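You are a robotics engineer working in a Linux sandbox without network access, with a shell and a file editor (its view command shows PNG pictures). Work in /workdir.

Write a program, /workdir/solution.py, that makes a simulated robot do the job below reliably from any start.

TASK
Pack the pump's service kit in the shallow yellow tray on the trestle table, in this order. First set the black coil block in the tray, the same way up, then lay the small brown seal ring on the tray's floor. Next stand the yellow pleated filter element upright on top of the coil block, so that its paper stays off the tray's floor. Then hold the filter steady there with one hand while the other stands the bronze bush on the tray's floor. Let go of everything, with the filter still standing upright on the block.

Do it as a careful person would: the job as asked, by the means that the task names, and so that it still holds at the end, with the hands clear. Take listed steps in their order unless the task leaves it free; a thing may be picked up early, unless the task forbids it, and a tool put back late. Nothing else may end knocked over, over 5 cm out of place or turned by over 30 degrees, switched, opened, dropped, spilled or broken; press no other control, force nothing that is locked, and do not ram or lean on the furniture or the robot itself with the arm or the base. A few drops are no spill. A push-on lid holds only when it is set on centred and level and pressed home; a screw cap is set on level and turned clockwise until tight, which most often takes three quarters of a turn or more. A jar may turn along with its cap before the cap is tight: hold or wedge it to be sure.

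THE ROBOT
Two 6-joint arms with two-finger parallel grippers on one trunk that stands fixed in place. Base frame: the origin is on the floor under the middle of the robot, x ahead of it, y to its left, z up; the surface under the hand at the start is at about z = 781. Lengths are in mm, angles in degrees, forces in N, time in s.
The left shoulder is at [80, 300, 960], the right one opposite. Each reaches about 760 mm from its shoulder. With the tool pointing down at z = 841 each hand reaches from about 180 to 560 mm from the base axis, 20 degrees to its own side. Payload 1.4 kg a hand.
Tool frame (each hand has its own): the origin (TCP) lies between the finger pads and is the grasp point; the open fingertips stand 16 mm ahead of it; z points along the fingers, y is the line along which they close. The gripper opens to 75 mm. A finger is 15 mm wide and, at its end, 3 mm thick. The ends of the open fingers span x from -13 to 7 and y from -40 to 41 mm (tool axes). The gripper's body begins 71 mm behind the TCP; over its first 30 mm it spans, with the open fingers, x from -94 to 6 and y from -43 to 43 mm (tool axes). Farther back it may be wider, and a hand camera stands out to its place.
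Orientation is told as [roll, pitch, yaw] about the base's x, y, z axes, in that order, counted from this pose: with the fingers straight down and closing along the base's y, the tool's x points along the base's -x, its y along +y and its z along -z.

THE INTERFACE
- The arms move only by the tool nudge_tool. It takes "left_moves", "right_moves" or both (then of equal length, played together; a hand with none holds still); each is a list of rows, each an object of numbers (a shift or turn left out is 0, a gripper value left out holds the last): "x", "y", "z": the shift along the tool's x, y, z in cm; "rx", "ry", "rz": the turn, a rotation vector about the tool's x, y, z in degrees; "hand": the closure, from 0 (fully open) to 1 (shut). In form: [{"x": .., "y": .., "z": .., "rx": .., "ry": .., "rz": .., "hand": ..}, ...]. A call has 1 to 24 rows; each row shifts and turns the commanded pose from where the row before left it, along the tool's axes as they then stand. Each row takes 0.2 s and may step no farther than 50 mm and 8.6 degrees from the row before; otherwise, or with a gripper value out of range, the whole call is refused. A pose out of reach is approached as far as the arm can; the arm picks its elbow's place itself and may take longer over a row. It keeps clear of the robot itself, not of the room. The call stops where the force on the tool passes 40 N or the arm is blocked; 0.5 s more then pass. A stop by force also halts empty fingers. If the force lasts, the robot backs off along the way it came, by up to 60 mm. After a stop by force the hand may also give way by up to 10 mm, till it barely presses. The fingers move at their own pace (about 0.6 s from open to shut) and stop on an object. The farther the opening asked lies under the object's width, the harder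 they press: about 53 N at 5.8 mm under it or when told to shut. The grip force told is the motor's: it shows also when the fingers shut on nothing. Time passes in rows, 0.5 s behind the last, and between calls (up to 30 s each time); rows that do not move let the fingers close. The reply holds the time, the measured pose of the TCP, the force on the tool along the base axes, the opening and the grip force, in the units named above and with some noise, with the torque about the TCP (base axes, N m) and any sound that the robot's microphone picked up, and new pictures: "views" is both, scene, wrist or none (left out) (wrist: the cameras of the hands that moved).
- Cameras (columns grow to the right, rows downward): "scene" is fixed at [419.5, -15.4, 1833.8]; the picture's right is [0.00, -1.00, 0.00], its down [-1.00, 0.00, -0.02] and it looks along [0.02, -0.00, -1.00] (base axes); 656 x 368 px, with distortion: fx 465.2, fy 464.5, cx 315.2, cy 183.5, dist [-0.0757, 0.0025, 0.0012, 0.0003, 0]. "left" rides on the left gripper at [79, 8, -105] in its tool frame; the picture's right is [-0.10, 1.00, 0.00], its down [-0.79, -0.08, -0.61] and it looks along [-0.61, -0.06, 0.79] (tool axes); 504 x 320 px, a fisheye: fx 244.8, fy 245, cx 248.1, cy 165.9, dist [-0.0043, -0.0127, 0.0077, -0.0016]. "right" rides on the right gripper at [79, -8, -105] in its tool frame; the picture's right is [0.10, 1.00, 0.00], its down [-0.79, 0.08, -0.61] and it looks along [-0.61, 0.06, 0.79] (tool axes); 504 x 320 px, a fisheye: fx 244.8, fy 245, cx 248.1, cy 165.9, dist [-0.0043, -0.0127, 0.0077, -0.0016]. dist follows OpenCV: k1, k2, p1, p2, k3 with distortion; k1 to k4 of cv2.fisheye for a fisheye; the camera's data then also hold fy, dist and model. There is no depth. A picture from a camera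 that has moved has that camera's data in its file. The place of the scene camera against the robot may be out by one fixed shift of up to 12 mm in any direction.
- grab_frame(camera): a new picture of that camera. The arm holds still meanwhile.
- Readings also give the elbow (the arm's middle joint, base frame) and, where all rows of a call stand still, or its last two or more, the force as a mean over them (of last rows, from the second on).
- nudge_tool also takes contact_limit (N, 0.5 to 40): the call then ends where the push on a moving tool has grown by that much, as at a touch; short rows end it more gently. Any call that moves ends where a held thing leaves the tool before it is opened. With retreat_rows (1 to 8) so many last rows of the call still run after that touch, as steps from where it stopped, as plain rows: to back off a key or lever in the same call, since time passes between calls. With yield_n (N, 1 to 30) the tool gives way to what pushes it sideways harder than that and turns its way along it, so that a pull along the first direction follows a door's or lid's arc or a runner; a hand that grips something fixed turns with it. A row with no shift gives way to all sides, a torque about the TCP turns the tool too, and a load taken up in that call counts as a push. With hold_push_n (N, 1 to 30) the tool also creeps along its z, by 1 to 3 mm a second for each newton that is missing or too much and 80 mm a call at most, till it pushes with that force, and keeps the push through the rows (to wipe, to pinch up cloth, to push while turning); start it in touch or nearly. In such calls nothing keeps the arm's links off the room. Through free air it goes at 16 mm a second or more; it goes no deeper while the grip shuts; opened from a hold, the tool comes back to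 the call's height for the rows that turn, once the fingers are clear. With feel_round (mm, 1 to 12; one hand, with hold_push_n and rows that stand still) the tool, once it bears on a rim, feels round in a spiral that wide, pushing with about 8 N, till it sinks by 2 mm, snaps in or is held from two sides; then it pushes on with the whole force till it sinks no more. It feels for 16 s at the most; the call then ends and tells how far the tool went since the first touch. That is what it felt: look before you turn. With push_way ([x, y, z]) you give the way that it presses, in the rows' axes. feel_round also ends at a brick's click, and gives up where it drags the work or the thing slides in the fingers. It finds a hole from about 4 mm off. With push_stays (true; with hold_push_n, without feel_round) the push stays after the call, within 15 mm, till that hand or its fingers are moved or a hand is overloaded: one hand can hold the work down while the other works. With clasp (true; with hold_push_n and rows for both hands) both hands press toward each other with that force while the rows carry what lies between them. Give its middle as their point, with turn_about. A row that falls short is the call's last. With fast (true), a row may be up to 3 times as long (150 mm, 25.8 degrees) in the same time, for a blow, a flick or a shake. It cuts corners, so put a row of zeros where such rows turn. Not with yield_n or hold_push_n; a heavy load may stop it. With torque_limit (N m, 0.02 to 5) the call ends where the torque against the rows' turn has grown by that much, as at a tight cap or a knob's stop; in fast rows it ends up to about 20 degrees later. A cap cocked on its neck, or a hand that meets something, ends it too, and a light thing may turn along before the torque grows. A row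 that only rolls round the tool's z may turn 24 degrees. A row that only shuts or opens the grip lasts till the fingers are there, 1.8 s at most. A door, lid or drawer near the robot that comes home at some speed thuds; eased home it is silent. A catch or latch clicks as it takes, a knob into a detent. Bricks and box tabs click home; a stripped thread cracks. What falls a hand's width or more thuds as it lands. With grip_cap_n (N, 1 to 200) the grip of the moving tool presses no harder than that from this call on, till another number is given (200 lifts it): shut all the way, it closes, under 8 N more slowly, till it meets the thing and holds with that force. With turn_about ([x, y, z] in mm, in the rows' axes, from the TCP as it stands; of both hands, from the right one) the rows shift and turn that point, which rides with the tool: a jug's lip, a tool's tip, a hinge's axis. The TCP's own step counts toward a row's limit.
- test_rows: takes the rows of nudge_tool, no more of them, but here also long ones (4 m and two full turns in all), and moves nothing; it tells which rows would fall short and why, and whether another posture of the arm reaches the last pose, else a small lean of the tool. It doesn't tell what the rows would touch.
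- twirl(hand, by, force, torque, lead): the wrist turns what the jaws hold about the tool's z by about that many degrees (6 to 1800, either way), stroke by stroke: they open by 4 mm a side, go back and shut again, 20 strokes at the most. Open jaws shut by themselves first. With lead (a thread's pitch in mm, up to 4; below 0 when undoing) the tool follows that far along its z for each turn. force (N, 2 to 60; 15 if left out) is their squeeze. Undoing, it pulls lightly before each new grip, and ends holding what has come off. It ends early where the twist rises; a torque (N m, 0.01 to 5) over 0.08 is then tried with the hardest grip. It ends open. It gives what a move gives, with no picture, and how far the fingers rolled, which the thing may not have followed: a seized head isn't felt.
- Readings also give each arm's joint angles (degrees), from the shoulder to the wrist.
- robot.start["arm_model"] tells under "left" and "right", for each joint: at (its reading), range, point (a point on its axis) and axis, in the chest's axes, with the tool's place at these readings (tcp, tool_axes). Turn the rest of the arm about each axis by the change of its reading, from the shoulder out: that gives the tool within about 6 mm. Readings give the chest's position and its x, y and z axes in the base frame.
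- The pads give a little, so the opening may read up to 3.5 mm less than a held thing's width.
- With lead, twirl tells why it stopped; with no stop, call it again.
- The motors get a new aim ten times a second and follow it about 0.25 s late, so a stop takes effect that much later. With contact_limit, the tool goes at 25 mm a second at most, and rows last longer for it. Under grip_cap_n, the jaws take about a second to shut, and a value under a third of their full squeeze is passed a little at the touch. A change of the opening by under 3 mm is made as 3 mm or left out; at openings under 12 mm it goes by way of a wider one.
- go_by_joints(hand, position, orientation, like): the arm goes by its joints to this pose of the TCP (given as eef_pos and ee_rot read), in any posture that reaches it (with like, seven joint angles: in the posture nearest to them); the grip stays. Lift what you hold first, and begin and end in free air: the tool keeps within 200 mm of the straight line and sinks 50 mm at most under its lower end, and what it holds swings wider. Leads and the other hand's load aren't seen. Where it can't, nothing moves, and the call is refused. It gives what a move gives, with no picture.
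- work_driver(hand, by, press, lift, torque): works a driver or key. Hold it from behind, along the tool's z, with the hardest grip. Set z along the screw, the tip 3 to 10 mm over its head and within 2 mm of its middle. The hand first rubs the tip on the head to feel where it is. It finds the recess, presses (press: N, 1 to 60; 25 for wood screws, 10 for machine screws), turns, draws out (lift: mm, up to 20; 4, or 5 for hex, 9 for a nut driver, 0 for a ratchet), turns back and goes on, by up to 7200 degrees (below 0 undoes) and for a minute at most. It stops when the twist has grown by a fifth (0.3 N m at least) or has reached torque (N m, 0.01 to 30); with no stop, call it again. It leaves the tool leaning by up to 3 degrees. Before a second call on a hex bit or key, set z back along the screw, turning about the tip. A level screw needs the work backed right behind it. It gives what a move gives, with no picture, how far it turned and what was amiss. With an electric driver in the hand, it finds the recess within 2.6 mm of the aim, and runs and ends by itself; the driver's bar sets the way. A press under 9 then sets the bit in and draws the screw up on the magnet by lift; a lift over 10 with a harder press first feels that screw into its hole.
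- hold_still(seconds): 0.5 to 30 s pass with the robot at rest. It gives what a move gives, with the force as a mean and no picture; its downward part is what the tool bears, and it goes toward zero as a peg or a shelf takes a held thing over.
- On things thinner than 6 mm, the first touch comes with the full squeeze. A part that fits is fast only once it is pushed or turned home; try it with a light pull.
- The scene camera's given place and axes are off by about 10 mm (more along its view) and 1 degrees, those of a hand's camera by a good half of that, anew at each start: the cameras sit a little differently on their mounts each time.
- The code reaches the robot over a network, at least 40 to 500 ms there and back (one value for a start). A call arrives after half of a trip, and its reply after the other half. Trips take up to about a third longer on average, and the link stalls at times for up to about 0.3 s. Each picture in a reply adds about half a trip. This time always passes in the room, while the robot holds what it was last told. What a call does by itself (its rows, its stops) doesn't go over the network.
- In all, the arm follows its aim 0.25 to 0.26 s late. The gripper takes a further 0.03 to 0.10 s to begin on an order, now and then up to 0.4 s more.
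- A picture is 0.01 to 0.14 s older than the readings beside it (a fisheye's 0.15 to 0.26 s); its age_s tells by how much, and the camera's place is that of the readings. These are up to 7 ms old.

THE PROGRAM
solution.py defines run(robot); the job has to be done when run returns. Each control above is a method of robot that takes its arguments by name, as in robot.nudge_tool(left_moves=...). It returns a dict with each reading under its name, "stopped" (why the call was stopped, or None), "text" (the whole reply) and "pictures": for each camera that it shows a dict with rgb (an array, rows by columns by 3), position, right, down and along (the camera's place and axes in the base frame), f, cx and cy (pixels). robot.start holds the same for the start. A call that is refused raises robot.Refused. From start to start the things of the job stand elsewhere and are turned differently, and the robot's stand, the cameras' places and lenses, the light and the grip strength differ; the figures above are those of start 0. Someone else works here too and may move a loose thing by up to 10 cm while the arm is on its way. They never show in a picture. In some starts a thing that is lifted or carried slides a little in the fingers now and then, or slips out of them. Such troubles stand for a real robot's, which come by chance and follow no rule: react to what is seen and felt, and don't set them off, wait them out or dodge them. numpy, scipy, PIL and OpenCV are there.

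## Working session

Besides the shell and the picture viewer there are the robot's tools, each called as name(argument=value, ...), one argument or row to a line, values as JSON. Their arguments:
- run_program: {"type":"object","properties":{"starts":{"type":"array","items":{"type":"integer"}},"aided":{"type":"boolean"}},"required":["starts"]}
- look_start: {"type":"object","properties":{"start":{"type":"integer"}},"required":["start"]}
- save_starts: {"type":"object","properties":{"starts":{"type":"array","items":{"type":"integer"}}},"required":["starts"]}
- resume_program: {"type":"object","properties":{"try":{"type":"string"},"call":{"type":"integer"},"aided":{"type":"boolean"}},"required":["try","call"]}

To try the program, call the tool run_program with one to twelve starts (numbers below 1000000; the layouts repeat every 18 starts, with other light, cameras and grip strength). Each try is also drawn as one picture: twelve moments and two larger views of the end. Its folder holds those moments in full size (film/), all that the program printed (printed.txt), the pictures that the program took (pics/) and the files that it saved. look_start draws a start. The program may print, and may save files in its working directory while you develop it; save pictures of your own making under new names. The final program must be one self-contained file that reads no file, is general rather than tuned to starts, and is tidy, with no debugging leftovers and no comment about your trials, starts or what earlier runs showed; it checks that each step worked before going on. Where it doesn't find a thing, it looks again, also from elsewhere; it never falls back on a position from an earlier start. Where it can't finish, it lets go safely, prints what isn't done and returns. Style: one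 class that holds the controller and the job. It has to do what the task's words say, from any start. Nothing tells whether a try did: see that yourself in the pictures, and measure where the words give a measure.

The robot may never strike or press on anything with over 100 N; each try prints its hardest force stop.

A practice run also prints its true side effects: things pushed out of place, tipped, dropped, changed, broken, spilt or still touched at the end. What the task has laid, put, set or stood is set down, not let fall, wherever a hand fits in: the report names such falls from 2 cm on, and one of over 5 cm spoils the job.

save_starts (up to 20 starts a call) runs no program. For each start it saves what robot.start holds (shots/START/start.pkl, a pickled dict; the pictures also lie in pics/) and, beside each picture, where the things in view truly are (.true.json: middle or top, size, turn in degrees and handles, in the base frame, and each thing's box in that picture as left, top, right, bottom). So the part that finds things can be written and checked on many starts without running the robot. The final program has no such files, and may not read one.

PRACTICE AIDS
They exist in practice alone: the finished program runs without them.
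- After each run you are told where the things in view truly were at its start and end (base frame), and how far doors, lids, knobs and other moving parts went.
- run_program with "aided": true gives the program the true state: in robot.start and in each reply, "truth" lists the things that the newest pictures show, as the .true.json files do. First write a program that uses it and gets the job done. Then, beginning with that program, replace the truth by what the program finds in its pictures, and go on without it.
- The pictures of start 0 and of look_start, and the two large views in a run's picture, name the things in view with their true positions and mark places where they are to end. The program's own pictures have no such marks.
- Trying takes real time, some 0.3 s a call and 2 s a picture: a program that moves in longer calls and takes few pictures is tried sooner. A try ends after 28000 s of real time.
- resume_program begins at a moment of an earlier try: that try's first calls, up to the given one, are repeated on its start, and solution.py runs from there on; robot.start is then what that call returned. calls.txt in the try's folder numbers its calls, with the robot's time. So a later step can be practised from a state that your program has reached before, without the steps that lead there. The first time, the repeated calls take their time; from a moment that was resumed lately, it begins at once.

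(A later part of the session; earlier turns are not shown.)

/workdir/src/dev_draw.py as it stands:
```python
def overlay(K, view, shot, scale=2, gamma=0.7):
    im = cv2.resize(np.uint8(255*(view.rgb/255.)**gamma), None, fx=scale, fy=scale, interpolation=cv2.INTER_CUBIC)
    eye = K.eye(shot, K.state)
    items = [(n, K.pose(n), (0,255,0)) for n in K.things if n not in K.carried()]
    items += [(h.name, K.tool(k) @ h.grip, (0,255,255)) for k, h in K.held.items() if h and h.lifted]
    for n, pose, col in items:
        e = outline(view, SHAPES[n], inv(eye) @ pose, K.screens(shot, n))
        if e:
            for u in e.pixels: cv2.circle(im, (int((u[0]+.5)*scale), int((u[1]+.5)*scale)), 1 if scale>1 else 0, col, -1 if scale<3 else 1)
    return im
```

```bash
cd /workdir/src; cat build.sh; bash build.sh final; wc /workdir/solution.py; awk 'length>120' /workdir/solution.py | head; cp /workdir/solution.py /workdir/dev/final_v4.py; sed -n 1,420p /workdir/solution.py
```

```text
cd /workdir/src
python - "$1" <<'P'
import sys
files=['a_geometry.py','b_vision.py','c_job.py']+([] if sys.argv[1]=='final' else ['dev_draw.py','dev_wrap.py'])
open('../solution.py','w').write('\n\n\n'.join(open(f).read().strip('\n') for f in files)+'\n')
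P
 1320  8492 68776 /workdir/solution.py
"""Packs the pump's service kit into the yellow tray.

The parts are found by fitting their outlines to the pictures. Every fit also
refines a model of where the cameras and hands truly are, so the arms are
steered by what is seen rather than by their motor readings alone.
Lengths are in mm, poses are 4x4 matrices, twists are [shift, rotation vector].
"""
from contextlib import suppress
from copy import copy
from functools import lru_cache
from itertools import product
from types import SimpleNamespace as Record

import cv2
import numpy as np
from numpy.linalg import inv, norm
from scipy.spatial import ConvexHull
from scipy.spatial.transform import Rotation

TRAY, BLOCK, RING, FILTER, BUSH = 'tray', 'coil block', 'seal ring', 'filter element', 'bush'
TABLE = 781.0                      # height of the table top
TRAY_FLOOR = 4.0                   # height of the tray's floor over the table
TRAY_INSIDE = np.array([146.0, 96.0])
WORK_AREA = (200, 860), (-380, 440)

SIDE = {'left': 1, 'right': -1}
OTHER = {'left': 'right', 'right': 'left'}
JOINT_RANGE = np.array([[-130, -75, 30, -80, -80, -112], [130, 110, 162, 80, 80, 112]])
SAG = np.array([0.07, 0.1, 0.35])  # unread give of shoulder, elbow and wrist, degrees per N m
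SOFTNESS = np.array([0.7, 0.85, 0.7, 5.7, 5.7, 5.7])      # how far a motor trails its aim, degrees per N m
FRICTION = np.array([0.15, 0.7, 0.3, 0.25, 0.25, 0.15])   # how far it trails while it turns, degrees

# Where each camera's errors lie in the state vector, and how large they may be.
# An arm has joint offsets, give, a twist of its base and a twist of its camera's mount.
SLOTS = {'scene': np.arange(6), 'left': np.arange(6, 27), 'right': np.arange(27, 48)}
SCENE_DOUBT = [10, 10, 15, 0.018, 0.018, 0.018]
ARM_DOUBT = [0.6, 0.8, 0.8, 3, 2, 2.5, 0.06, 0.1, 0.2, 10, 4, 6, 0.012, 0.015, 0.006,
             3.5, 3.5, 6, 0.006, 0.006, 0.006]
PLAY = [0.12, 0.15, 0.2, 0.3, 0.3, 0.3]                   # joint errors that change from place to place


# ---------------------------------------------------------------- geometry

def shift(x=0.0, y=0.0, z=0.0):
    pose = np.eye(4)
    pose[:3, 3] = x, y, z
    return pose


def turn(axis, degrees):
    """A turn about the x, y or z axis."""
    i, j = {'x': (1, 2), 'y': (2, 0), 'z': (0, 1)}[axis]
    c, s = np.cos(np.radians(degrees)), np.sin(np.radians(degrees))
    pose = np.eye(4)
    pose[i, i], pose[i, j], pose[j, i], pose[j, j] = c, -s, s, c
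    return pose


def frame(rotation, place):
    """A pose from a nearly orthogonal matrix and a place."""
    pose = shift(*place)
    pose[:3, :3] = Rotation.from_matrix(rotation).as_matrix()
    return pose


def twist(vector):
    """The pose that a twist leads to."""
    pose = shift(*vector[:3])
    pose[:3, :3] = cv2.Rodrigues(np.array(vector[3:], float))[0]
    return pose


def between(start, end):
    """The twist that leads from one pose to another, in the axes of the first."""
    step = inv(start) @ end
    return np.r_[step[:3, 3], Rotation.from_matrix(step[:3, :3]).as_rotvec()]


def distance(start, end):
    """How far apart two poses are, a degree counting as 1.5 mm."""
    return norm(between(start, end) * [1, 1, 1, 86, 86, 86])


def apply(pose, points):
    """Points carried by one pose or by each of many."""
    return points @ np.swapaxes(pose[..., :3, :3], -1, -2) + pose[..., None, :3, 3]


def yaw_of(pose):
    """The heading of a pose whose y axis is about level."""
    return np.degrees(np.arctan2(-pose[0, 1], pose[1, 1]))


def apart(first, second):
    """The level distance between poses."""
    return norm(first[..., :2, 3] - second[..., :2, 3], axis=-1)


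def circle(radius, z, count=40, x=0.0):
    angle = np.arange(count) * 2 * np.pi / count
    return np.stack([x + radius * np.cos(angle), radius * np.sin(angle), np.full(count, z)], 1)


def drum(radius, bottom, top, count=40, x=0.0):
    return np.vstack([circle(radius, bottom, count, x), circle(radius, top, count, x)])


def box(xs, ys, zs):
    return np.array(list(product(xs, ys, zs)), float)


def slab(half_x, half_y, bottom, top):
    return box((-half_x, half_x), (-half_y, half_y), (bottom, top))


def pieces(start, end, step):
    """Cuts a line into pieces: rows of middle and direction."""
    count = max(1, round(norm(end - start) / step))
    return [np.r_[start + (end - start) * (i + 0.5) / count, (end - start) / count] for i in range(count)]


def solid(parts, step, marks=(), sharp=True, berth=0, **extra):
    """A body of convex parts, with points along its edges and along marks on its top."""
    hulls, edges = [], []
    for corners in parts:
        hull = ConvexHull(corners)
        hulls.append(np.unique(hull.equations.round(5), axis=0))
        for face, j in product(range(len(hull.simplices)), range(3)):
            other = hull.neighbors[face, j]
            first, second = hull.equations[[face, other], :3]
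            if other > face and first @ second < 0.9999:
                ends = corners[np.delete(hull.simplices[face], j)]
                crease = sharp and first @ second < 0.9
                edges += [np.r_[piece, first, second, crease] for piece in pieces(*ends, step)]
    for mark in marks:
        for ends in zip(mark, np.roll(mark, 1, 0)):
            edges += [np.r_[piece, 0, 0, 1, 0, 0, 1, True] for piece in pieces(*ends, step)]
    edges, corners = np.array(edges), np.vstack(parts)
    middle = (corners.min(0) + corners.max(0)) / 2
    return Record(hulls=hulls, points=edges[:, :3], tangents=edges[:, 3:6], faces=(edges[:, 6:9], edges[:, 9:12]),
                  crease=edges[:, 12] > 0, corners=corners, middle=middle, berth=berth,
                  radius=norm(corners - middle, axis=1).max(), **extra)


def hidden(body, points, eye, margin):
    """Which points the body, grown by the margin, hides from the eye (all in the body's axes)."""
    covered = np.zeros(len(points), bool)
    for planes in body.hulls:
        near = points @ planes[:, :3].T + planes[:, 3] - margin
        far = planes[:, :3] @ eye + planes[:, 3] - margin
        crossing = near / np.where(np.abs(near - far) < 1e-9, 1e-9, near - far)
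        enter = np.where(near > 0, np.where(far > 0, 2, crossing), 0).max(1)
        leave = np.where(far > 0, np.where(near > 0, -1, crossing), 1).min(1)
        covered |= enter < leave
    return covered


def clearance(points, obstacles, enough=40.0):
    """For each set of points, its least distance from the obstacles (pairs of body and pose)."""
    room = np.full(points.shape[:-1], enough)
    for body, pose in obstacles:
        local = apply(inv(pose), points)
        near = (np.abs(local - body.middle) < np.ptp(body.corners, axis=0) / 2 + enough + body.berth).all(-1)
        local = local[near]
        gaps = [(local @ planes[:, :3].T + planes[:, 3]).max(1) for planes in body.hulls]
        room[near] = np.minimum(room[near], np.min(gaps, 0) - body.berth)
    return room.min(-1)


# ---------------------------------------------------------------- the parts

# skin: points that show a part's colour; hue: its range from red (0) to yellow (1), or None for black;
# width: across the grip; give: how much less the opening may read; squeeze: the grip's force;
# pinches: how high over its foot it is gripped and how far ahead of the TCP, best first, the others
# for longer reach; relay_cost: the planner's price for setting it down on the way.
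SHAPES = {
    TRAY: solid([slab(149.8, 99.8, 0, 44), np.vstack([slab(153, 103, 41.5, 45.8), slab(154.6, 104.6, 42.7, 44.6)])],
                8, sharp=False, skin=slab(150, 100, 45.9, 46), hue=(0.45, 2), round=False),
    BLOCK: solid([np.vstack([slab(57, 22, 0, 65), slab(65, 22, 8, 57), slab(57, 30, 8, 57)])], 4,
                 [circle(4, 66.5, 10, x) for x in (-40, 40)],
                 skin=box((-52, -22, 0, 22, 52), (-14, 14), (65.2,)), hue=None, round=False,
                 width=60, give=6, pinches=[(39, 0)], squeeze=200, mass=1.1, relay_cost=2),
    RING: solid([drum(25.7, 0.3, 9.7)], 4, [circle(18, 9.7, 30)],
                skin=circle(22, 10, 16), hue=(-1, 0.42), round=True,
                width=51, give=25, pinches=[(7, 11)], squeeze=10, mass=0.01, relay_cost=1),
    FILTER: solid([drum(31, 0.5, 2.5), drum(30, 1, 119), drum(31, 118, 120)], 5, [circle(11.8, 120, 20)],
                  skin=np.vstack([drum(30.3, 40, 85, 12), circle(5, 120.2, 4)]), hue=(0.48, 2), round=True,
                  width=60, give=9, pinches=[(80, 0), (100, 5)], squeeze=20, mass=0.13, relay_cost=3),
    BUSH: solid([drum(22, 0.5, 3.5), drum(17.9, 1, 34)], 3, [circle(11.6, 34, 30)],
                skin=np.vstack([circle(18.3, 20, 12), circle(15, 34.2, 12)]), hue=(0.48, 2), round=True,
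                width=36, give=5, pinches=[(20, 6), (27, 10), (31, 13)], squeeze=35, mass=0.18, relay_cost=2),
}
# What must not be touched: the tray is hollow here.
BODIES = {**SHAPES, TRAY: solid([box((146 * s, 154 * s), (-104, 104), (0, 45.3)) for s in (-1, 1)]
                                + [box((-154, 154), (96 * s, 104 * s), (0, 45.3)) for s in (-1, 1)], 50),
          RING: solid([drum(25.7, -5, 9.7)], 8)}
LOADED_BLOCK = solid([SHAPES[BLOCK].corners], 50, berth=5)
TABLE_TOP = solid([slab(1500, 1500, -200, 0)], 5000)


def aligned(name, pose, like):
    """The same placing of a symmetric part, spun about its axis to be most like another pose."""
    r = pose[:3, :3].T @ like[:3, :3]
    spin = np.degrees(np.arctan2(r[1, 0] - r[0, 1], r[0, 0] + r[1, 1]))
    return pose @ turn('z', spin if SHAPES[name].round else 180 * round(spin / 180))


# ---------------------------------------------------------------- the robot

UPPER_ARM = solid([slab(45, 50, -40, 300)], 50, berth=12)
FOREARM = solid([box((-95, 30), (-50, 50), (-40, 70)), box((-95, -25), (-36, 36), (70, 280))], 50, berth=12)
WRIST = solid([box((-98, 32), (-32, 32), (-34, 34)), box((-62, 35), (-36, 36), (-110, -20))], 30, berth=12)


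def shoulder(hand):
    return shift(60, 300 * SIDE[hand], 960)


def mount(hand):
    """The nominal pose of a hand's camera in its tool frame."""
    s = SIDE[hand]
    axes = [[-0.098 * s, 0.995, 0], [-0.787, -0.078 * s, -0.612], [-0.609, -0.0595 * s, 0.791]]
    return frame(np.transpose(axes), (79.2, 7.9 * s, -104.9))


@lru_cache(maxsize=None)
def gripper(hand, opening, whole=True):
    """A hand in its tool frame: whole, or only what its own camera sees."""
    parts = []
    for s in (-1, 1):
        tip, knee, root, heel = (box((far, near), (s * opening / 2, s * (opening / 2 + thick)), (z,))
                                 for z, far, near, thick in
                                 ((16, -6, 6.5, 2.6), (-14, -26, 8, 6.3), (-52, -62, 8, 22), (-72, -72, 8, 22)))
        parts += [np.vstack([tip, knee]), np.vstack([knee, root, heel])]
    rack = SIDE[hand] * (opening / 2 + np.array([-35, 22]))
    parts += [box((-5, 9), rack, (-74, -66)), box((-94, 7), (-50, 50), (-101, -68))]
    if whole:
        camera = np.array([83, 8 * SIDE[hand], -110])
        parts += [drum(42, -170, -101, 8, -44), box((-100, -80), -rack, (-78, -62)),
                  box((0, 80), camera[1] + np.array([-8, 8]), (-125, -105)), slab(14, 16, -14, 14) + camera]
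    return solid(parts, 16, berth=12)


def finger_edges(opening):
    """The finger edges that stand out in a hand's own picture."""
    lines = [[(6.25, 2.6, 14.4), (8.1, 6.3, -14.6), (8.1, 21.9, -52)],
             [(6.25, 2.6, 14.4), (6.25, 0, 14.4), (-5.8, 0, 14.4), (-25.7, 0, -13), (-40.8, 1.1, -29)]]
    edges = []
    for s, line in product((-1, 1), lines):
        corners = (np.array(line) + (0, opening / 2, 0)) * (1, s, 1)
        for ends in zip(corners, corners[1:]):
            edges += pieces(*ends, 3)
    edges = np.array(edges)
    faces = np.tile([1.0, 0, -1], (len(edges), 1))
    return Record(hulls=[], points=edges[:, :3], tangents=edges[:, 3:], faces=(faces, faces),
                  crease=np.ones(len(edges), bool), middle=np.zeros(3), radius=50, skin=np.zeros((0, 3)))


def links(hand, joints):
    """The poses of upper arm, forearm, wrist and tool at these joint angles."""
    upper = shoulder(hand) @ turn('z', joints[0]) @ shift(20) @ turn('y', joints[1])
    fore = upper @ shift(z=264) @ turn('y', joints[2])
    wrist = fore @ shift(-60, 0, 245) @ turn('y', joints[3])
    return upper, fore, wrist, wrist @ shift(z=74) @ turn('x', joints[4]) @ turn('z', joints[5]) @ shift(44, 0, 166.2)


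def joints_for(hand, tools):
    """The joint angles for one tool pose or many; out of reach the elbow is stretched past its range."""
    x, y, z = np.moveaxis((inv(shoulder(hand)) @ tools @ shift(-44, 0, -166.2))[..., :3, 3], -1, 0)
    swing = np.arctan2(y, x)
    c, s = np.cos(swing)[..., None], np.sin(swing)[..., None]
    ahead, aside = c * tools[..., 0, :] + s * tools[..., 1, :], c * tools[..., 1, :] - s * tools[..., 0, :]
    pitch = np.arctan2(ahead[..., 2], tools[..., 2, 2]) % (2 * np.pi)
    out, up = np.hypot(x, y) - 20 - 74 * np.sin(pitch), z - 74 * np.cos(pitch)
    fore = np.hypot(245, 60)
    bend = np.arccos(np.clip((out ** 2 + up ** 2 - 264 ** 2 - fore ** 2) / (2 * 264 * fore), -1, 1))
    lean = np.arctan2(out, up) - np.arctan2(fore * np.sin(bend), 264 + fore * np.cos(bend))
    elbow = bend + np.arctan2(60, 245)
    return np.degrees(np.stack([swing, lean, elbow, pitch - lean - elbow, np.arcsin(np.clip(-aside[..., 2], -1, 1)),
                                np.arctan2(aside[..., 0], aside[..., 1])], -1))


def wrist_poses(hand, tools):
    """Where the wrist's housing is at these tool poses."""
    joints = joints_for(hand, tools).reshape(-1, 6)
    poses = (tools @ shift(-44, 0, -166.2)).reshape(-1, 4, 4)
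    poses[:, :3, :3] = Rotation.from_euler('ZY', np.c_[joints[:, 0], joints[:, 1:4].sum(1)], degrees=True).as_matrix()
    return poses.reshape(tools.shape)


def hand_points(hand, opening, tools):
    """Points along the edges of hand and wrist at these tool poses."""
    wrist = apply(wrist_poses(hand, tools), WRIST.points)
    return np.concatenate([apply(tools, gripper(hand, opening).points), wrist], -2)


def arm_bodies(hand, opening, tool):
    """The bodies and poses of an arm whose tool is at this pose."""
    return list(zip((UPPER_ARM, FOREARM, WRIST, gripper(hand, opening)), links(hand, joints_for(hand, tool))))


def weight_torques(hand, joints, load):
    """What the weight of the arm and of a load (kg) asks of shoulder, elbow and wrist, in N m."""
    upper, fore, wrist, tool = links(hand, joints)
    points = np.array([upper[:3, 3], fore[:3, 3], wrist[:3, 3], (tool @ shift(-44, 0, -130))[:3, 3], tool[:3, 3]])
    out = points @ turn('z', joints[0])[:3, 0]
    centres, masses = np.array([out[:2].mean(), out[1:3].mean(), out[3], out[4]]), np.array([1, 1, 1.2, load])
    return np.array([masses[i:] @ (centres[i:] - out[i]) for i in range(3)]) * 9.81e-3


def droop(hand, joints, load):
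    """How far each joint must be aimed past its angle to bear a load (kg) at the TCP."""
    heights = np.array([links(hand, joints + step)[-1][2, 3] for step in np.vstack([np.zeros(6), np.eye(6)])])
    return SOFTNESS * load * 9.81e-3 * np.degrees(heights[1:] - heights[0])


def tool_pose(place, heading, tilt):
    """Fingers down, then tilted forward along the heading, closing along a level line."""
    return shift(*place) @ turn('z', heading) @ turn('y', 180 - tilt)


def to_polar(hand, tool):
    """A tool pose as reach, bearing, height, heading off the bearing and tilt, seen from the shoulder."""
    x, y = tool[:2, 3] - shoulder(hand)[:2, 3]
    bearing, heading = np.degrees(np.arctan2(y, x)), yaw_of(tool)
    tilt = np.degrees(np.arctan2(tool[:3, 2] @ turn('z', heading)[:3, 0], -tool[2, 2]))
    return np.array([np.hypot(x, y), bearing, tool[2, 3], (heading - bearing + 180) % 360 - 180, tilt])


def from_polar(hand, polar):
    reach, bearing, height, heading, tilt = polar
    x, y = (shoulder(hand) @ turn('z', bearing) @ shift(reach))[:2, 3]
    return tool_pose((x, y, height), bearing + heading, tilt)


def polar_line(hand, start, end):
    """Tool poses in small steps between two polar ones."""
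    whole = between(from_polar(hand, start), from_polar(hand, end))
    count = int(max(norm(whole[:3]) / 22, np.degrees(norm(whole[3:])) / 5, abs(end[3] - start[3]) / 5)) + 2
    return np.array([from_polar(hand, polar) for polar in np.linspace(start, end, count)])


# ---------------------------------------------------------------- pictures

def project(view, points):
    """Camera coordinates to pixels."""
    x, y, z = np.moveaxis(points, -1, 0)
    k = view.dist
    if view.model == 'fisheye':
        off_axis = np.hypot(x, y) + 1e-6
        angle = np.arctan2(off_axis, z)
        square = angle * angle
        scale = angle * (1 + square * (k[0] + square * (k[1] + square * (k[2] + square * k[3])))) / off_axis
        u, v = x * scale, y * scale
    else:
        x, y = x / z, y / z
        square = x * x + y * y
        scale = 1 + square * (k[0] + square * (k[1] + square * k[4]))
        u = x * scale + 2 * k[2] * x * y + k[3] * (square + 2 * x * x)
        v = y * scale + 2 * k[3] * x * y + k[2] * (square + 2 * y * y)
    return np.stack([view.f * u + view.cx, view.fy * v + view.cy], -1)


def sample(image, pixels):
    """The image's channels at a table of pixels."""
    table = np.ascontiguousarray(pixels, np.float32).reshape(-1, pixels.shape[-2], 2)
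    values = [cv2.remap(image, table[i:i + 30000], None, cv2.INTER_LINEAR) for i in range(0, len(table), 30000)]
    return np.concatenate(values).reshape(pixels.shape[:-1] + (-1,))


def warmth(colours):
    """How far colours lean from blue to red, whatever their brightness."""
    return (colours[..., 0] - colours[..., 2]) / (colours[..., 0] + colours[..., 2] + 20)


def colour_match(shape, colours):
    """A factor for a fit's score: 1 if these are the shape's colours, less if not."""
    warm = np.clip((warmth(colours) - 0.03) / 0.1, 0, 1).mean()
    if shape.hue is None:
        return min(1, 1.4 - warm)
    red, green, blue = colours.mean(0)
    hue = (green - blue) / max(red - blue, 1)
    return min(1, 0.4 + warm) * max(0.55, 1 - 3 * abs(hue - np.clip(hue, *shape.hue)))


def read_picture(camera, picture):
    """A picture with its colour cast removed, its gradients and its edge directions (as doubled angles)."""
    view = Record(camera=camera, **picture)
    view.dist = [float(k) for k in view.dist]
    colours = cv2.GaussianBlur(view.rgb.astype(np.float32), (0, 0), 0.6)
    greys = colours[(np.abs(warmth(colours)) < 0.2) & (colours[..., 1] > 25)]
    view.colours = colours / np.median(greys / greys.mean(1, keepdims=True), 0) if len(greys) else colours
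    view.light = cv2.GaussianBlur(np.sqrt(view.rgb.astype(np.float32) * 128 + 200), (0, 0), 0.8)
    view.gx, view.gy = (cv2.Sobel(view.light, cv2.CV_32F, i, 1 - i) / 8 for i in (1, 0))
    xx, yy, xy = (view.gx ** 2).sum(2), (view.gy ** 2).sum(2), (view.gx * view.gy).sum(2)
    grain = max(4.0, 2 * float(np.median(xx + yy)))
    view.field = cv2.GaussianBlur(np.dstack([xx - yy, 2 * xy]) / (xx + yy + grain)[..., None], (0, 0), 0.6)
    return view


def in_sight(view, pose, points, screens):
    """Which points of a body at this pose in the camera lie in the picture and behind no screen."""
    points = apply(pose, points)
    pixels = project(view, points)
    seen = (points[:, 2] > 10) & (pixels > 3).all(1) & (pixels < np.array(view.rgb.shape[1::-1]) - 4).all(1)
    if view.model == 'fisheye':
        seen &= norm(pixels - (view.cx, view.cy), axis=1) < 245
    for body, place in screens:
        back = inv(place)
        seen[seen] = ~hidden(body, apply(back, points[seen]), back[:3, 3], 1.5)
    return seen


def outline(view, shape, pose, screens):
    """The edge points of a shape that should show in the picture, or None if they are too few."""
    eye = inv(pose)[:3, 3]
    first, second = (((eye - shape.points) * face).sum(1) > 0 for face in shape.faces)
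    chosen = np.flatnonzero((first != second) | (first & second & shape.crease))
    chosen = chosen[~hidden(shape, shape.points[chosen], eye, -0.15)]
    seen = in_sight(view, pose, shape.points[chosen], screens)
```

```bash
sed -n 420,860p /workdir/solution.py
```

```text
    seen = in_sight(view, pose, shape.points[chosen], screens)
    if seen.sum() < 12:
        return None
    points = shape.points[chosen[seen]]
    pixels = project(view, apply(pose, points))
    along = project(view, apply(pose, points + shape.tangents[chosen[seen]])) - pixels
    length = norm(along, axis=1) + 1e-9
    normals = along[:, ::-1] * (-1, 1) / length[:, None]
    slope = np.stack([((project(view, apply(pose, points + 0.01 * axis)) - pixels) * normals).sum(1) / 0.01
                      for axis in np.eye(3)], 1)
    return Record(points=points, pixels=pixels, normals=normals, weights=np.minimum(length / 3, 1),
                  share=seen.mean(), slope=np.hstack([slope, np.cross(points, slope)]))


def agreement(view, edge, pixels):
    """How well the picture's edges run along an outline drawn at these pixels: 0 by chance, 1 at best."""
    x, y = edge.normals.T
    doubled = np.stack([x * x - y * y, 2 * x * y], 1) * edge.weights[:, None]
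    return np.tensordot(sample(view.field, pixels), doubled.astype(np.float32), 2) / (edge.weights.sum() + 5)


def scan(view, shape, pose, spread, screens):
    """Tries a grid of poses within the spread (a root of a twist's covariance): best score and pose."""
    edge = outline(view, shape, pose, screens)
    if edge is None:
        return 0, pose
    weights = np.sqrt(edge.weights / edge.weights.sum())[:, None]
    _, sizes, axes = np.linalg.svd(edge.slope @ spread * weights, full_matrices=False)
    counts = (2.4 * sizes[:3]).astype(int)
    if np.prod(2 * counts + 1) > 80000:
        return 0, pose
    grid = np.stack(np.meshgrid(*(np.arange(-n, n + 1) * 1.3 / (size + 1e-9) for n, size in zip(counts, sizes))), -1)
    grid = grid[norm(grid, axis=-1) < 3.3]
    twists = axes[:3] @ spread.T
    motions = np.stack([(t[:3] + np.cross(t[3:], edge.points)) @ pose[:3, :3].T for t in twists])
    points = np.tensordot(grid.astype(np.float32), motions.astype(np.float32), 1)
    points += apply(pose, edge.points)
    scores = agreement(view, edge, project(view, points)) - 0.004 * (grid ** 2).sum(1)
    return scores.max(), pose @ twist(grid[scores.argmax()] @ twists)


def nearest_edges(view, edge, reach):
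    """For each outline point: how far off, across the outline, the picture's edge lies, and how sure that is."""
    offsets = np.arange(-reach - 1, reach + 1.01, 0.5)
    normals = edge.normals[:, None]
    pixels = edge.pixels[:, None] + offsets[:, None] * normals
    strength = norm(sample(view.gx, pixels) * normals[..., :1] + sample(view.gy, pixels) * normals[..., 1:], axis=-1)
    before, peak, after = strength[:, :-2], strength[:, 1:-1], strength[:, 2:]
    merit = np.where((peak >= before) & (peak > after), np.sqrt(peak) * np.exp(-0.85 * (offsets[1:-1] / reach) ** 2), 0)
    best = np.arange(len(merit)), merit.argmax(1)
    before, peak, after = before[best], peak[best], after[best]
    fraction = np.clip(0.25 * (before - after) / np.minimum(before - 2 * peak + after, -1e-6), -0.5, 0.5)
    return offsets[1:-1][best[1]] + fraction, (merit[best] > 0) * np.clip((peak - 1.5) / 4, 0, 1)


def match(view, shape, guess, spread, screens):
    """Fits a shape to the picture near a guessed pose. Returns None where it is out of sight."""
    score, pose = scan(view, shape, guess, spread, screens)
    if score <= 0:
        return None
    prior = inv(spread @ spread.T)
    for reach in (4, 3, 2, 2):
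        edge = outline(view, shape, pose, screens)
        if edge is None:
            return None
        gaps, trust = nearest_edges(view, edge, reach)
        step, back = np.zeros(6), -between(guess, pose)
        for _ in range(4):
            weights = trust * edge.weights / (1 + ((gaps - edge.slope @ step) * 4 / reach) ** 2) ** 2
            information = edge.slope.T @ (edge.slope * weights[:, None])
            pull = edge.slope.T @ (weights * gaps)
            step = np.linalg.solve(information + prior, pull + prior @ back)
        pose = pose @ twist(step)
    score = float(agreement(view, edge, project(view, apply(pose, edge.points))))
    skin = shape.skin[~hidden(shape, shape.skin, inv(pose)[:3, 3], 0)]
    skin = skin[in_sight(view, pose, skin, screens)]
    if len(skin):
        score *= colour_match(shape, sample(view.colours, project(view, apply(pose, skin))))
    # A blurred or slightly wrong outline errs as a whole, most of all in its distance.
    eye = inv(pose)[:3, 3]
    blur = 0.3 * norm(eye) / view.f + 0.003 * shape.radius
    doubt = np.diag([0.4 ** 2 + blur ** 2] * 3 + [0.003 ** 2 + (blur / shape.radius) ** 2] * 3)
    doubt[:3, :3] += np.outer(eye, eye) * (blur / shape.radius) ** 2
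    covariance = inv(information + np.diag([1e-4] * 3 + [0.1] * 3))
    return Record(pose=pose, score=score, share=edge.share, evidence=score * (1 + edge.share) / 2,
                  offset=covariance @ (pull - information @ step), covariance=2 * covariance + doubt)


def plan_view(view, eye, image, height):
    """An image seen from above on a level plane, over the work area, 2 mm to the pixel."""
    xs, ys = (np.arange(low - 150, high + 150, 2.0) for low, high in WORK_AREA)
    grid = np.stack(np.meshgrid(xs, ys, [height]), -1)[:, :, 0]
    points = apply(inv(eye), grid)
    return sample(image, project(view, points))[..., 0] * (points[..., 2] > 20), grid


def tray_guesses(view, eye):
    """Poses for the tray, from large yellow patches."""
    warm, grid = plan_view(view, eye, warmth(view.colours), TABLE + 40)
    patches = cv2.morphologyEx((warm > 0.25).astype(np.uint8), cv2.MORPH_OPEN, np.ones((3, 3), np.uint8))
    guesses = []
    for contour in cv2.findContours(patches, cv2.RETR_EXTERNAL, cv2.CHAIN_APPROX_SIMPLE)[0]:
        (column, row), (long, short), angle = cv2.minAreaRect(contour)
        if long < short:
            long, short, angle = short, long, angle + 90
        if 110 < long < 230 and 70 < short < 170:
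            x, y = grid[0, 0, :2] + (2 * column, 2 * row)
            guesses.append(shift(x, y, TABLE) @ turn('z', angle))
    return guesses


def block_guesses(view, eye):
    """Poses for the coil block, from pairs of bright spots as far apart as its studs."""
    light, grid = plan_view(view, eye, view.light.min(2), TABLE + 68)
    spots = cv2.GaussianBlur(light - cv2.morphologyEx(light, cv2.MORPH_OPEN, np.ones((9, 9), np.uint8)), (0, 0), 1.2)
    around = cv2.dilate(spots, 1 - cv2.circle(np.zeros((15, 15), np.uint8), (7, 7), 5, 1, -1))
    peaks = (spots == cv2.dilate(spots, np.ones((7, 7), np.uint8))) & (spots > 1.5 * around + 4)
    studs = grid[peaks][np.argsort((around - spots)[peaks])[:60], :2]
    return [shift(*(a + b) / 2, TABLE) @ turn('z', np.degrees(np.arctan2(*(a - b)[::-1])))
            for i, a in enumerate(studs) for b in studs[:i] if abs(norm(a - b) - 80) < 7]


# ---------------------------------------------------------------- the job

STEPS = [(BLOCK, 'the coil block is not set in the tray'),
         (RING, 'the seal ring is not laid in the tray'),
         (FILTER, 'the filter is not stood on the coil block'),
         (BUSH, 'the bush is not stood in the tray with the filter held')]
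TILTS = 0, 10, 20, 30, 38, 44, 50, 55, 60, 67, 74, 82      # of the hand at a grip; more tilt reaches farther
# Places in the tray's own frame, for the block and for the small parts.
BLOCK_SPOTS = [shift(x, y, TRAY_FLOOR) for x in (-60, 0, 60) for y in (-38, 38)]
SPOTS = [shift(x, y, TRAY_FLOOR) for x in (-105, -88, -60, -30, 0, 30, 60, 95) for y in (-55, -40, -15, 15, 40, 55)]
STANDOFF, HOVER = 70, 25           # how far a hand stops short of a grip, and a part over its place
DIP = 18                           # how far a moving arm may sink below its path
SLACK = 4                          # how much the planner's margins may be cut where nothing else works
PARKED = {hand: np.array([290, 22 * side, 975, -50 * side, 5]) for hand, side in SIDE.items()}    # polar
ROW_KEYS = 'x', 'y', 'z', 'rx', 'ry', 'rz'
SEEN, FOUND = 0.3, 0.38            # scores that confirm a part where it is expected, and elsewhere


class KitPacker:
    """The controller and the job. A step that goes wrong raises RuntimeError and is planned anew."""

    def __init__(self, robot):
        self.robot = robot
        self.reading = dict(robot.start)
        self.doubt = np.r_[SCENE_DOUBT, ARM_DOUBT, ARM_DOUBT]
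        self.prior = np.zeros(len(self.doubt))
        self.state = self.prior.copy()
        self.covariance = np.diag(self.doubt ** 2)
        self.sightings = []
        self.things = {}                         # name -> where in the state its place lies
        self.held = dict.fromkeys(SIDE)          # hand -> the part it grips
        self.keep_out = [(solid([box((-150, 170), (-400, 400), (600, 965))], 500), np.eye(4))]
        self.free_table = None
        self.foreseen, self.tried = {}, {}
        self.play = {hand: self.extend(np.zeros(6), PLAY) for hand in SIDE}
        self.aim = {hand: self.joints(hand) for hand in SIDE}      # the joint angles last commanded
        self.borne = dict.fromkeys(SIDE, 0)                        # the load that these allow for
        self.attempts = dict.fromkeys(SHAPES, 0)
        self.finished = 0                        # how many of the steps are done

    # ------------------------------------------------------------ where things truly are

    def motor_pose(self, hand):
        rotation = Rotation.from_euler('xyz', self.reading[hand + '_ee_rot'], degrees=True).as_matrix()
        return frame(rotation @ np.diag([-1, 1, -1]), self.reading[hand + '_eef_pos'])

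    def load(self, hand):
        held = self.held[hand]
        return SHAPES[held.name].mass if held and held.lifted else 0

    def joints(self, hand):
        return joints_for(hand, self.motor_pose(hand))

    def posture(self, hand, joints=None):
        joints = self.joints(hand) if joints is None else joints
        return Record(joints=joints, torques=weight_torques(hand, joints, self.load(hand)), play=self.play[hand])

    @staticmethod
    def base(hand, state):
        return shoulder(hand) @ twist(state[SLOTS[hand][9:15]]) @ inv(shoulder(hand))

    @staticmethod
    def lens(hand, state):
        return mount(hand) @ twist(state[SLOTS[hand][15:]])

    @staticmethod
    def joint_errors(hand, posture, state):
        errors = state[SLOTS[hand]]
        return errors[:6] + np.r_[0, (SAG + errors[6:9]) * posture.torques, 0, 0] + state[posture.play]

    def true_tool(self, hand, posture, state):
        return self.base(hand, state) @ links(hand, posture.joints + self.joint_errors(hand, posture, state))[-1]

    def tool(self, hand):
        return self.true_tool(hand, self.posture(hand), self.state)

    def eye(self, shot, state):
        if shot.camera == 'scene':
            return shot.nominal @ twist(state[SLOTS['scene']])
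        return self.true_tool(shot.camera, shot.posture, state) @ self.lens(shot.camera, state)

    @staticmethod
    def place_of(thing, state):
        x, y, z, yaw = state[thing.slots]
        return shift(x, y, z) @ turn('z', yaw)

    def pose(self, name):
        if name not in self.things:
            raise RuntimeError(f'the {name} is not found')
        return self.place_of(self.things[name], self.state)

    def in_camera(self, shot, thing, state):
        """The pose in the camera of a part or, without one, of the camera's own fingers."""
        if thing is None:
            return inv(self.lens(shot.camera, state))
        return inv(self.eye(shot, state)) @ self.place_of(thing, state)

    def sensitivity(self, shot, thing):
        """That pose, the slots of the state it depends on, and how it twists with them."""
        slots = np.r_[shot.slots, thing.slots] if thing else SLOTS[shot.camera][15:]
        pose, columns = self.in_camera(shot, thing, self.state), []
        for slot in slots:
            state = self.state.copy()
            state[slot] += 1e-4
            columns.append(between(pose, self.in_camera(shot, thing, state)) / 1e-4)
        return pose, slots, np.transpose(columns)

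    def extend(self, values, doubts):
        """Adds unknowns to the state and returns their slots."""
        count = len(self.state)
        self.state, self.prior = np.r_[self.state, values], np.r_[self.prior, values]
        self.doubt = np.r_[self.doubt, doubts]
        self.covariance = np.pad(self.covariance, (0, len(values))) + np.diag(np.r_[np.zeros(count), doubts] ** 2)
        return np.arange(count, len(self.state))

    def locate(self, name, pose, doubt):
        """Starts a new estimate for a part that has come to rest near this pose."""
        slots = self.extend([*pose[:2, 3], self.support(name, pose), yaw_of(pose)], [doubt, doubt, 0.5, doubt])
        self.things[name] = Record(slots=slots, seen=False)

    def lies_over(self, name, pose, half_size):
        return name in self.things and (np.abs((inv(self.pose(name)) @ pose)[:2, 3]) < half_size).all()

    def support(self, name, pose):
        """The height of the surface that bears a part at about this pose."""
        height = TABLE + TRAY_FLOOR * (name != TRAY and self.lies_over(TRAY, pose, TRAY_INSIDE))
        if name not in (TRAY, BLOCK) and self.lies_over(BLOCK, pose, (65, 30)) and pose[2, 3] > height + 30:
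            height += 65
        return height

    def record(self, shot, thing, fit):
        """Adds a sighting and solves again for the whole state; outliers lose their weight."""
        root = np.linalg.cholesky(inv(fit.covariance)).T
        newest = Record(shot=shot, thing=thing, pose=fit.pose, offset=fit.offset, root=root)
        self.sightings.append(newest)
        for sweep in range(3):
            _, newest.slots, newest.slope = self.sensitivity(shot, thing)
            information = np.diag(self.doubt ** -2.0)
            pull = information @ (self.prior - self.state)
            for seen in self.sightings:
                expected = self.in_camera(seen.shot, seen.thing, self.state)
                misfit = seen.root @ (seen.offset - between(seen.pose, expected))
                weight = 1 if seen is newest and sweep == 0 else 1 / (1 + misfit @ misfit / 12)
                slope = seen.root @ seen.slope
                information[np.ix_(seen.slots, seen.slots)] += weight * slope.T @ slope
                pull[seen.slots] += weight * slope.T @ misfit
            self.covariance = inv(information)
            self.state = self.state + self.covariance @ pull

    def gap(self, hand):
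        return max(1, round(self.reading[hand + '_opening']))

    def carried(self):
        return [held.name for held in self.held.values() if held and held.lifted]

    def standing(self, but=None):
        """The bodies and poses of the parts at rest."""
        return [(BODIES[name], self.pose(name)) for name in self.things if name != but and name not in self.carried()]

    def bodies(self, hand):
        return arm_bodies(hand, self.gap(hand), self.tool(hand))

    # ------------------------------------------------------------ looking

    def screens(self, shot, name):
        """All that may hide a part from a camera, in the camera's axes."""
        bodies = self.standing(but=name)
        for hand, held in self.held.items():
            tool = self.tool(hand)
            bodies += [(gripper(hand, self.gap(hand), False), tool)] if hand == shot.camera else self.bodies(hand)
            if held and held.lifted and held.name != name:
                bodies.append((BODIES[held.name], tool @ held.grip))
        back = inv(self.eye(shot, self.state))
        return [(body, back @ pose) for body, pose in bodies]

    def look(self, camera, *wanted):
        """Takes a picture, learns from it, follows parts that have moved, and tells which it shows."""
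        reply = self.robot.grab_frame(camera=camera)
        self.reading.update(reply)
        view = read_picture(camera, reply['pictures'][camera])
        if camera == 'scene':
            nominal = frame(np.transpose([view.right, view.down, view.along]), view.position)
            shot = Record(camera=camera, slots=SLOTS[camera], nominal=nominal)
        else:
            shot = Record(camera=camera, slots=np.r_[SLOTS[camera], self.play[camera]], posture=self.posture(camera))
            self.look_at_hand(view, shot)
        seen, pending = set(), [name for name in self.things if name not in self.carried()]
        while True:
            fits = {name: self.expect(view, shot, name) for name in pending}
            confirmed = [name for name, fit in fits.items() if fit and fit.score > SEEN and fit.in_place]
            if not confirmed:
                break
            name = max(confirmed, key=lambda name: fits[name].score)
            if name not in wanted or not self.follow(view, shot, name, fits[name].evidence + 0.08):
                self.record(shot, self.things[name], fits[name])
            seen.add(name)
            pending.remove(name)
        for name in (TRAY, FILTER, BLOCK, RING, BUSH):
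            if name not in seen and name not in self.carried():
                gone = name in self.things and self.in_plain_view(view, shot, name, name in wanted)
                if (gone or name in wanted) and self.follow(view, shot, name):
                    seen.add(name)
                elif gone:
                    self.things[name].seen = False
        for name in seen:
            self.things[name].seen = True
        return seen

    def look_at_hand(self, view, shot):
        """Finds how a carried part sits in the fingers or, from open fingers, how the camera sits on the hand."""
        hand, held = shot.camera, self.held[shot.camera]
        finger_sightings = sum(seen.thing is None and seen.shot.camera == hand for seen in self.sightings)
        if held and held.lifted and held.name != RING:
            shape, lens, screens = SHAPES[held.name], self.lens(hand, self.state), self.screens(shot, held.name)
            pinch, best, grip = inv(held.grip)[2, 3], SEEN, held.grip
            spread = np.diag([4, 0.7, 3, 0.01, 0.08, 0.01])
            for slide in np.arange(-7, max(1, shape.corners[:, 2].max() - pinch), 7):
                spread[0, 4] = -(pinch + slide) * spread[4, 4]
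                fit = match(view, shape, inv(lens) @ grip @ shift(z=-slide), spread, screens)
                if fit and fit.score - 0.003 * abs(slide) > best:
                    best, held.grip = fit.score - 0.003 * abs(slide), lens @ fit.pose
        elif not held and self.gap(hand) > 50 and finger_sightings < 4:
            pose, slots, slope = self.sensitivity(shot, None)
            fit = match(view, finger_edges(self.reading[hand + '_opening']), pose, slope * self.doubt[slots], [])
            if fit and fit.score > FOUND:
                self.record(shot, None, fit)

    def expect(self, view, shot, name):
        """Fits a part where it is expected, and tells whether the fit agrees with that place."""
        pose, slots, slope = self.sensitivity(shot, self.things[name])
        covariance = slope @ self.covariance[np.ix_(slots, slots)] @ slope.T
        spread = np.linalg.cholesky(covariance + np.diag([2.5, 2.5, 1, 0.005, 0.005, 0.015]) ** 2)
        fit = match(view, SHAPES[name], pose, spread, self.screens(shot, name))
        if fit:
            surprise = between(pose, fit.pose) + fit.offset
            fit.in_place = surprise @ inv(covariance + fit.covariance) @ surprise < 25
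        return fit

    def in_plain_view(self, view, shot, name, wanted):
        """Whether a known part could not have been overlooked."""
        pose, slots, slope = self.sensitivity(shot, self.things[name])
        edge = outline(view, SHAPES[name], pose, self.screens(shot, name))
        share = edge.share if edge else 0
        if wanted and shot.camera != 'scene':
            return share > 0.55
        sure = np.trace(slope[:3] @ self.covariance[np.ix_(slots, slots)] @ slope[:3].T) < 6 ** 2
        return sure and share > 0.7 and (shot.camera == 'scene' or norm(pose[:3, 3]) < 400)

    def guesses(self, view, shot, name):
        """Poses from which to search for a part, and how far to search round each."""
        eye = self.eye(shot, self.state)
        if name == TRAY:
            poses, spread = tray_guesses(view, eye), [8, 8, 4, 0.01, 0.01, 0.04]
        elif name == BLOCK:
            poses, spread = block_guesses(view, eye), [3, 3, 4, 0.01, 0.01, 0.04]
        else:
            poses = [shift(x, y, TABLE) for x, y in product(*(np.arange(*ends, 50) for ends in WORK_AREA))]
            spread = [11, 11, 2, 0.01, 0.01, 0.01]
            if name == FILTER and BLOCK in self.things:
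                poses.append(self.pose(BLOCK) @ shift(z=65))
        if shot.camera != 'scene':
            poses = [pose for pose in poses if norm(pose[:3, 3] - eye[:3, 3]) < 520]
        if name in self.things:
            poses = [pose for pose in poses + [self.pose(name)] if apart(pose, self.pose(name)) < 150]
        return [shift(z=self.support(name, pose) - pose[2, 3]) @ pose for pose in poses], np.diag(spread)

    def follow(self, view, shot, name, least=0):
        """Searches a picture for a part and, given at least this much evidence, takes it to be there."""
        eye, screens, shape = self.eye(shot, self.state), self.screens(shot, name), SHAPES[name]
        poses, spread = self.guesses(view, shot, name)
        scans = sorted((scan(view, shape, inv(eye) @ pose, spread, screens) for pose in poses), key=lambda s: -s[0])
        fits = [match(view, shape, pose, np.diag([3, 3, 4, 0.015, 0.015, 0.03]), screens) for _, pose in scans[:6]]
        others = [] if name == TRAY else self.standing(but=name)
        fits = [fit for fit in fits if fit and fit.score > FOUND and fit.share > 0.4 and fit.evidence > least
                and clearance(apply(eye @ fit.pose, shape.points), others) > -6]
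        if not fits:
            return False
        fit = max(fits, key=lambda fit: fit.evidence)
        self.locate(name, eye @ fit.pose, 40)
        self.record(shot, self.things[name], fit)
        return True

    def survey(self, hand, bearing, *wanted):
        """Looks over the table along a bearing from three sides, until the wanted parts are all seen."""
        missing = set(wanted)
        for reach, aside, heading, tilt in ((370, 0, 0, 8), (450, -12, 35, 24), (450, 12, -35, 24)):
            self.travel(hand, from_polar(hand, (reach, bearing + aside, 985, heading, tilt)))
            missing -= self.look(hand, *missing)
            if wanted and not missing:
                break
        self.park(hand)

    def missing(self):
        """Forgets the parts that were not seen where they should be, and names all that are not known."""
        self.things = {name: thing for name, thing in self.things.items() if thing.seen}
        return [name for name in SHAPES if name not in self.things]

    def take_stock(self):
        """Looks over the whole table and seeks what is missing."""
        self.look('scene', *SHAPES)
        if self.missing():
            self.look('scene', *self.missing())
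        for inward, hand in product((25, 55, 0), SIDE):
            if self.missing():
                self.survey(hand, -inward * SIDE[hand], *self.missing())
        if self.missing():
            raise RuntimeError('not found: ' + ', '.join(self.missing()))

    # ------------------------------------------------------------ moving

    def nudge(self, hand, rows, **options):
        """Plays rows and checks that they ran through and that the held parts are still there."""
        for first in range(0, len(rows), 24):
            self.reading.update(self.robot.nudge_tool(**{hand + '_moves': rows[first:first + 24]}, **options))
            stopped = self.reading['stopped'] or ''
            if stopped:
                self.aim[hand], self.borne[hand] = self.joints(hand), 0
            for side, held in self.held.items():
                if held and (held.lifted and 'left the tool' in stopped or not self.has_in_fingers(side, held.name)):
```

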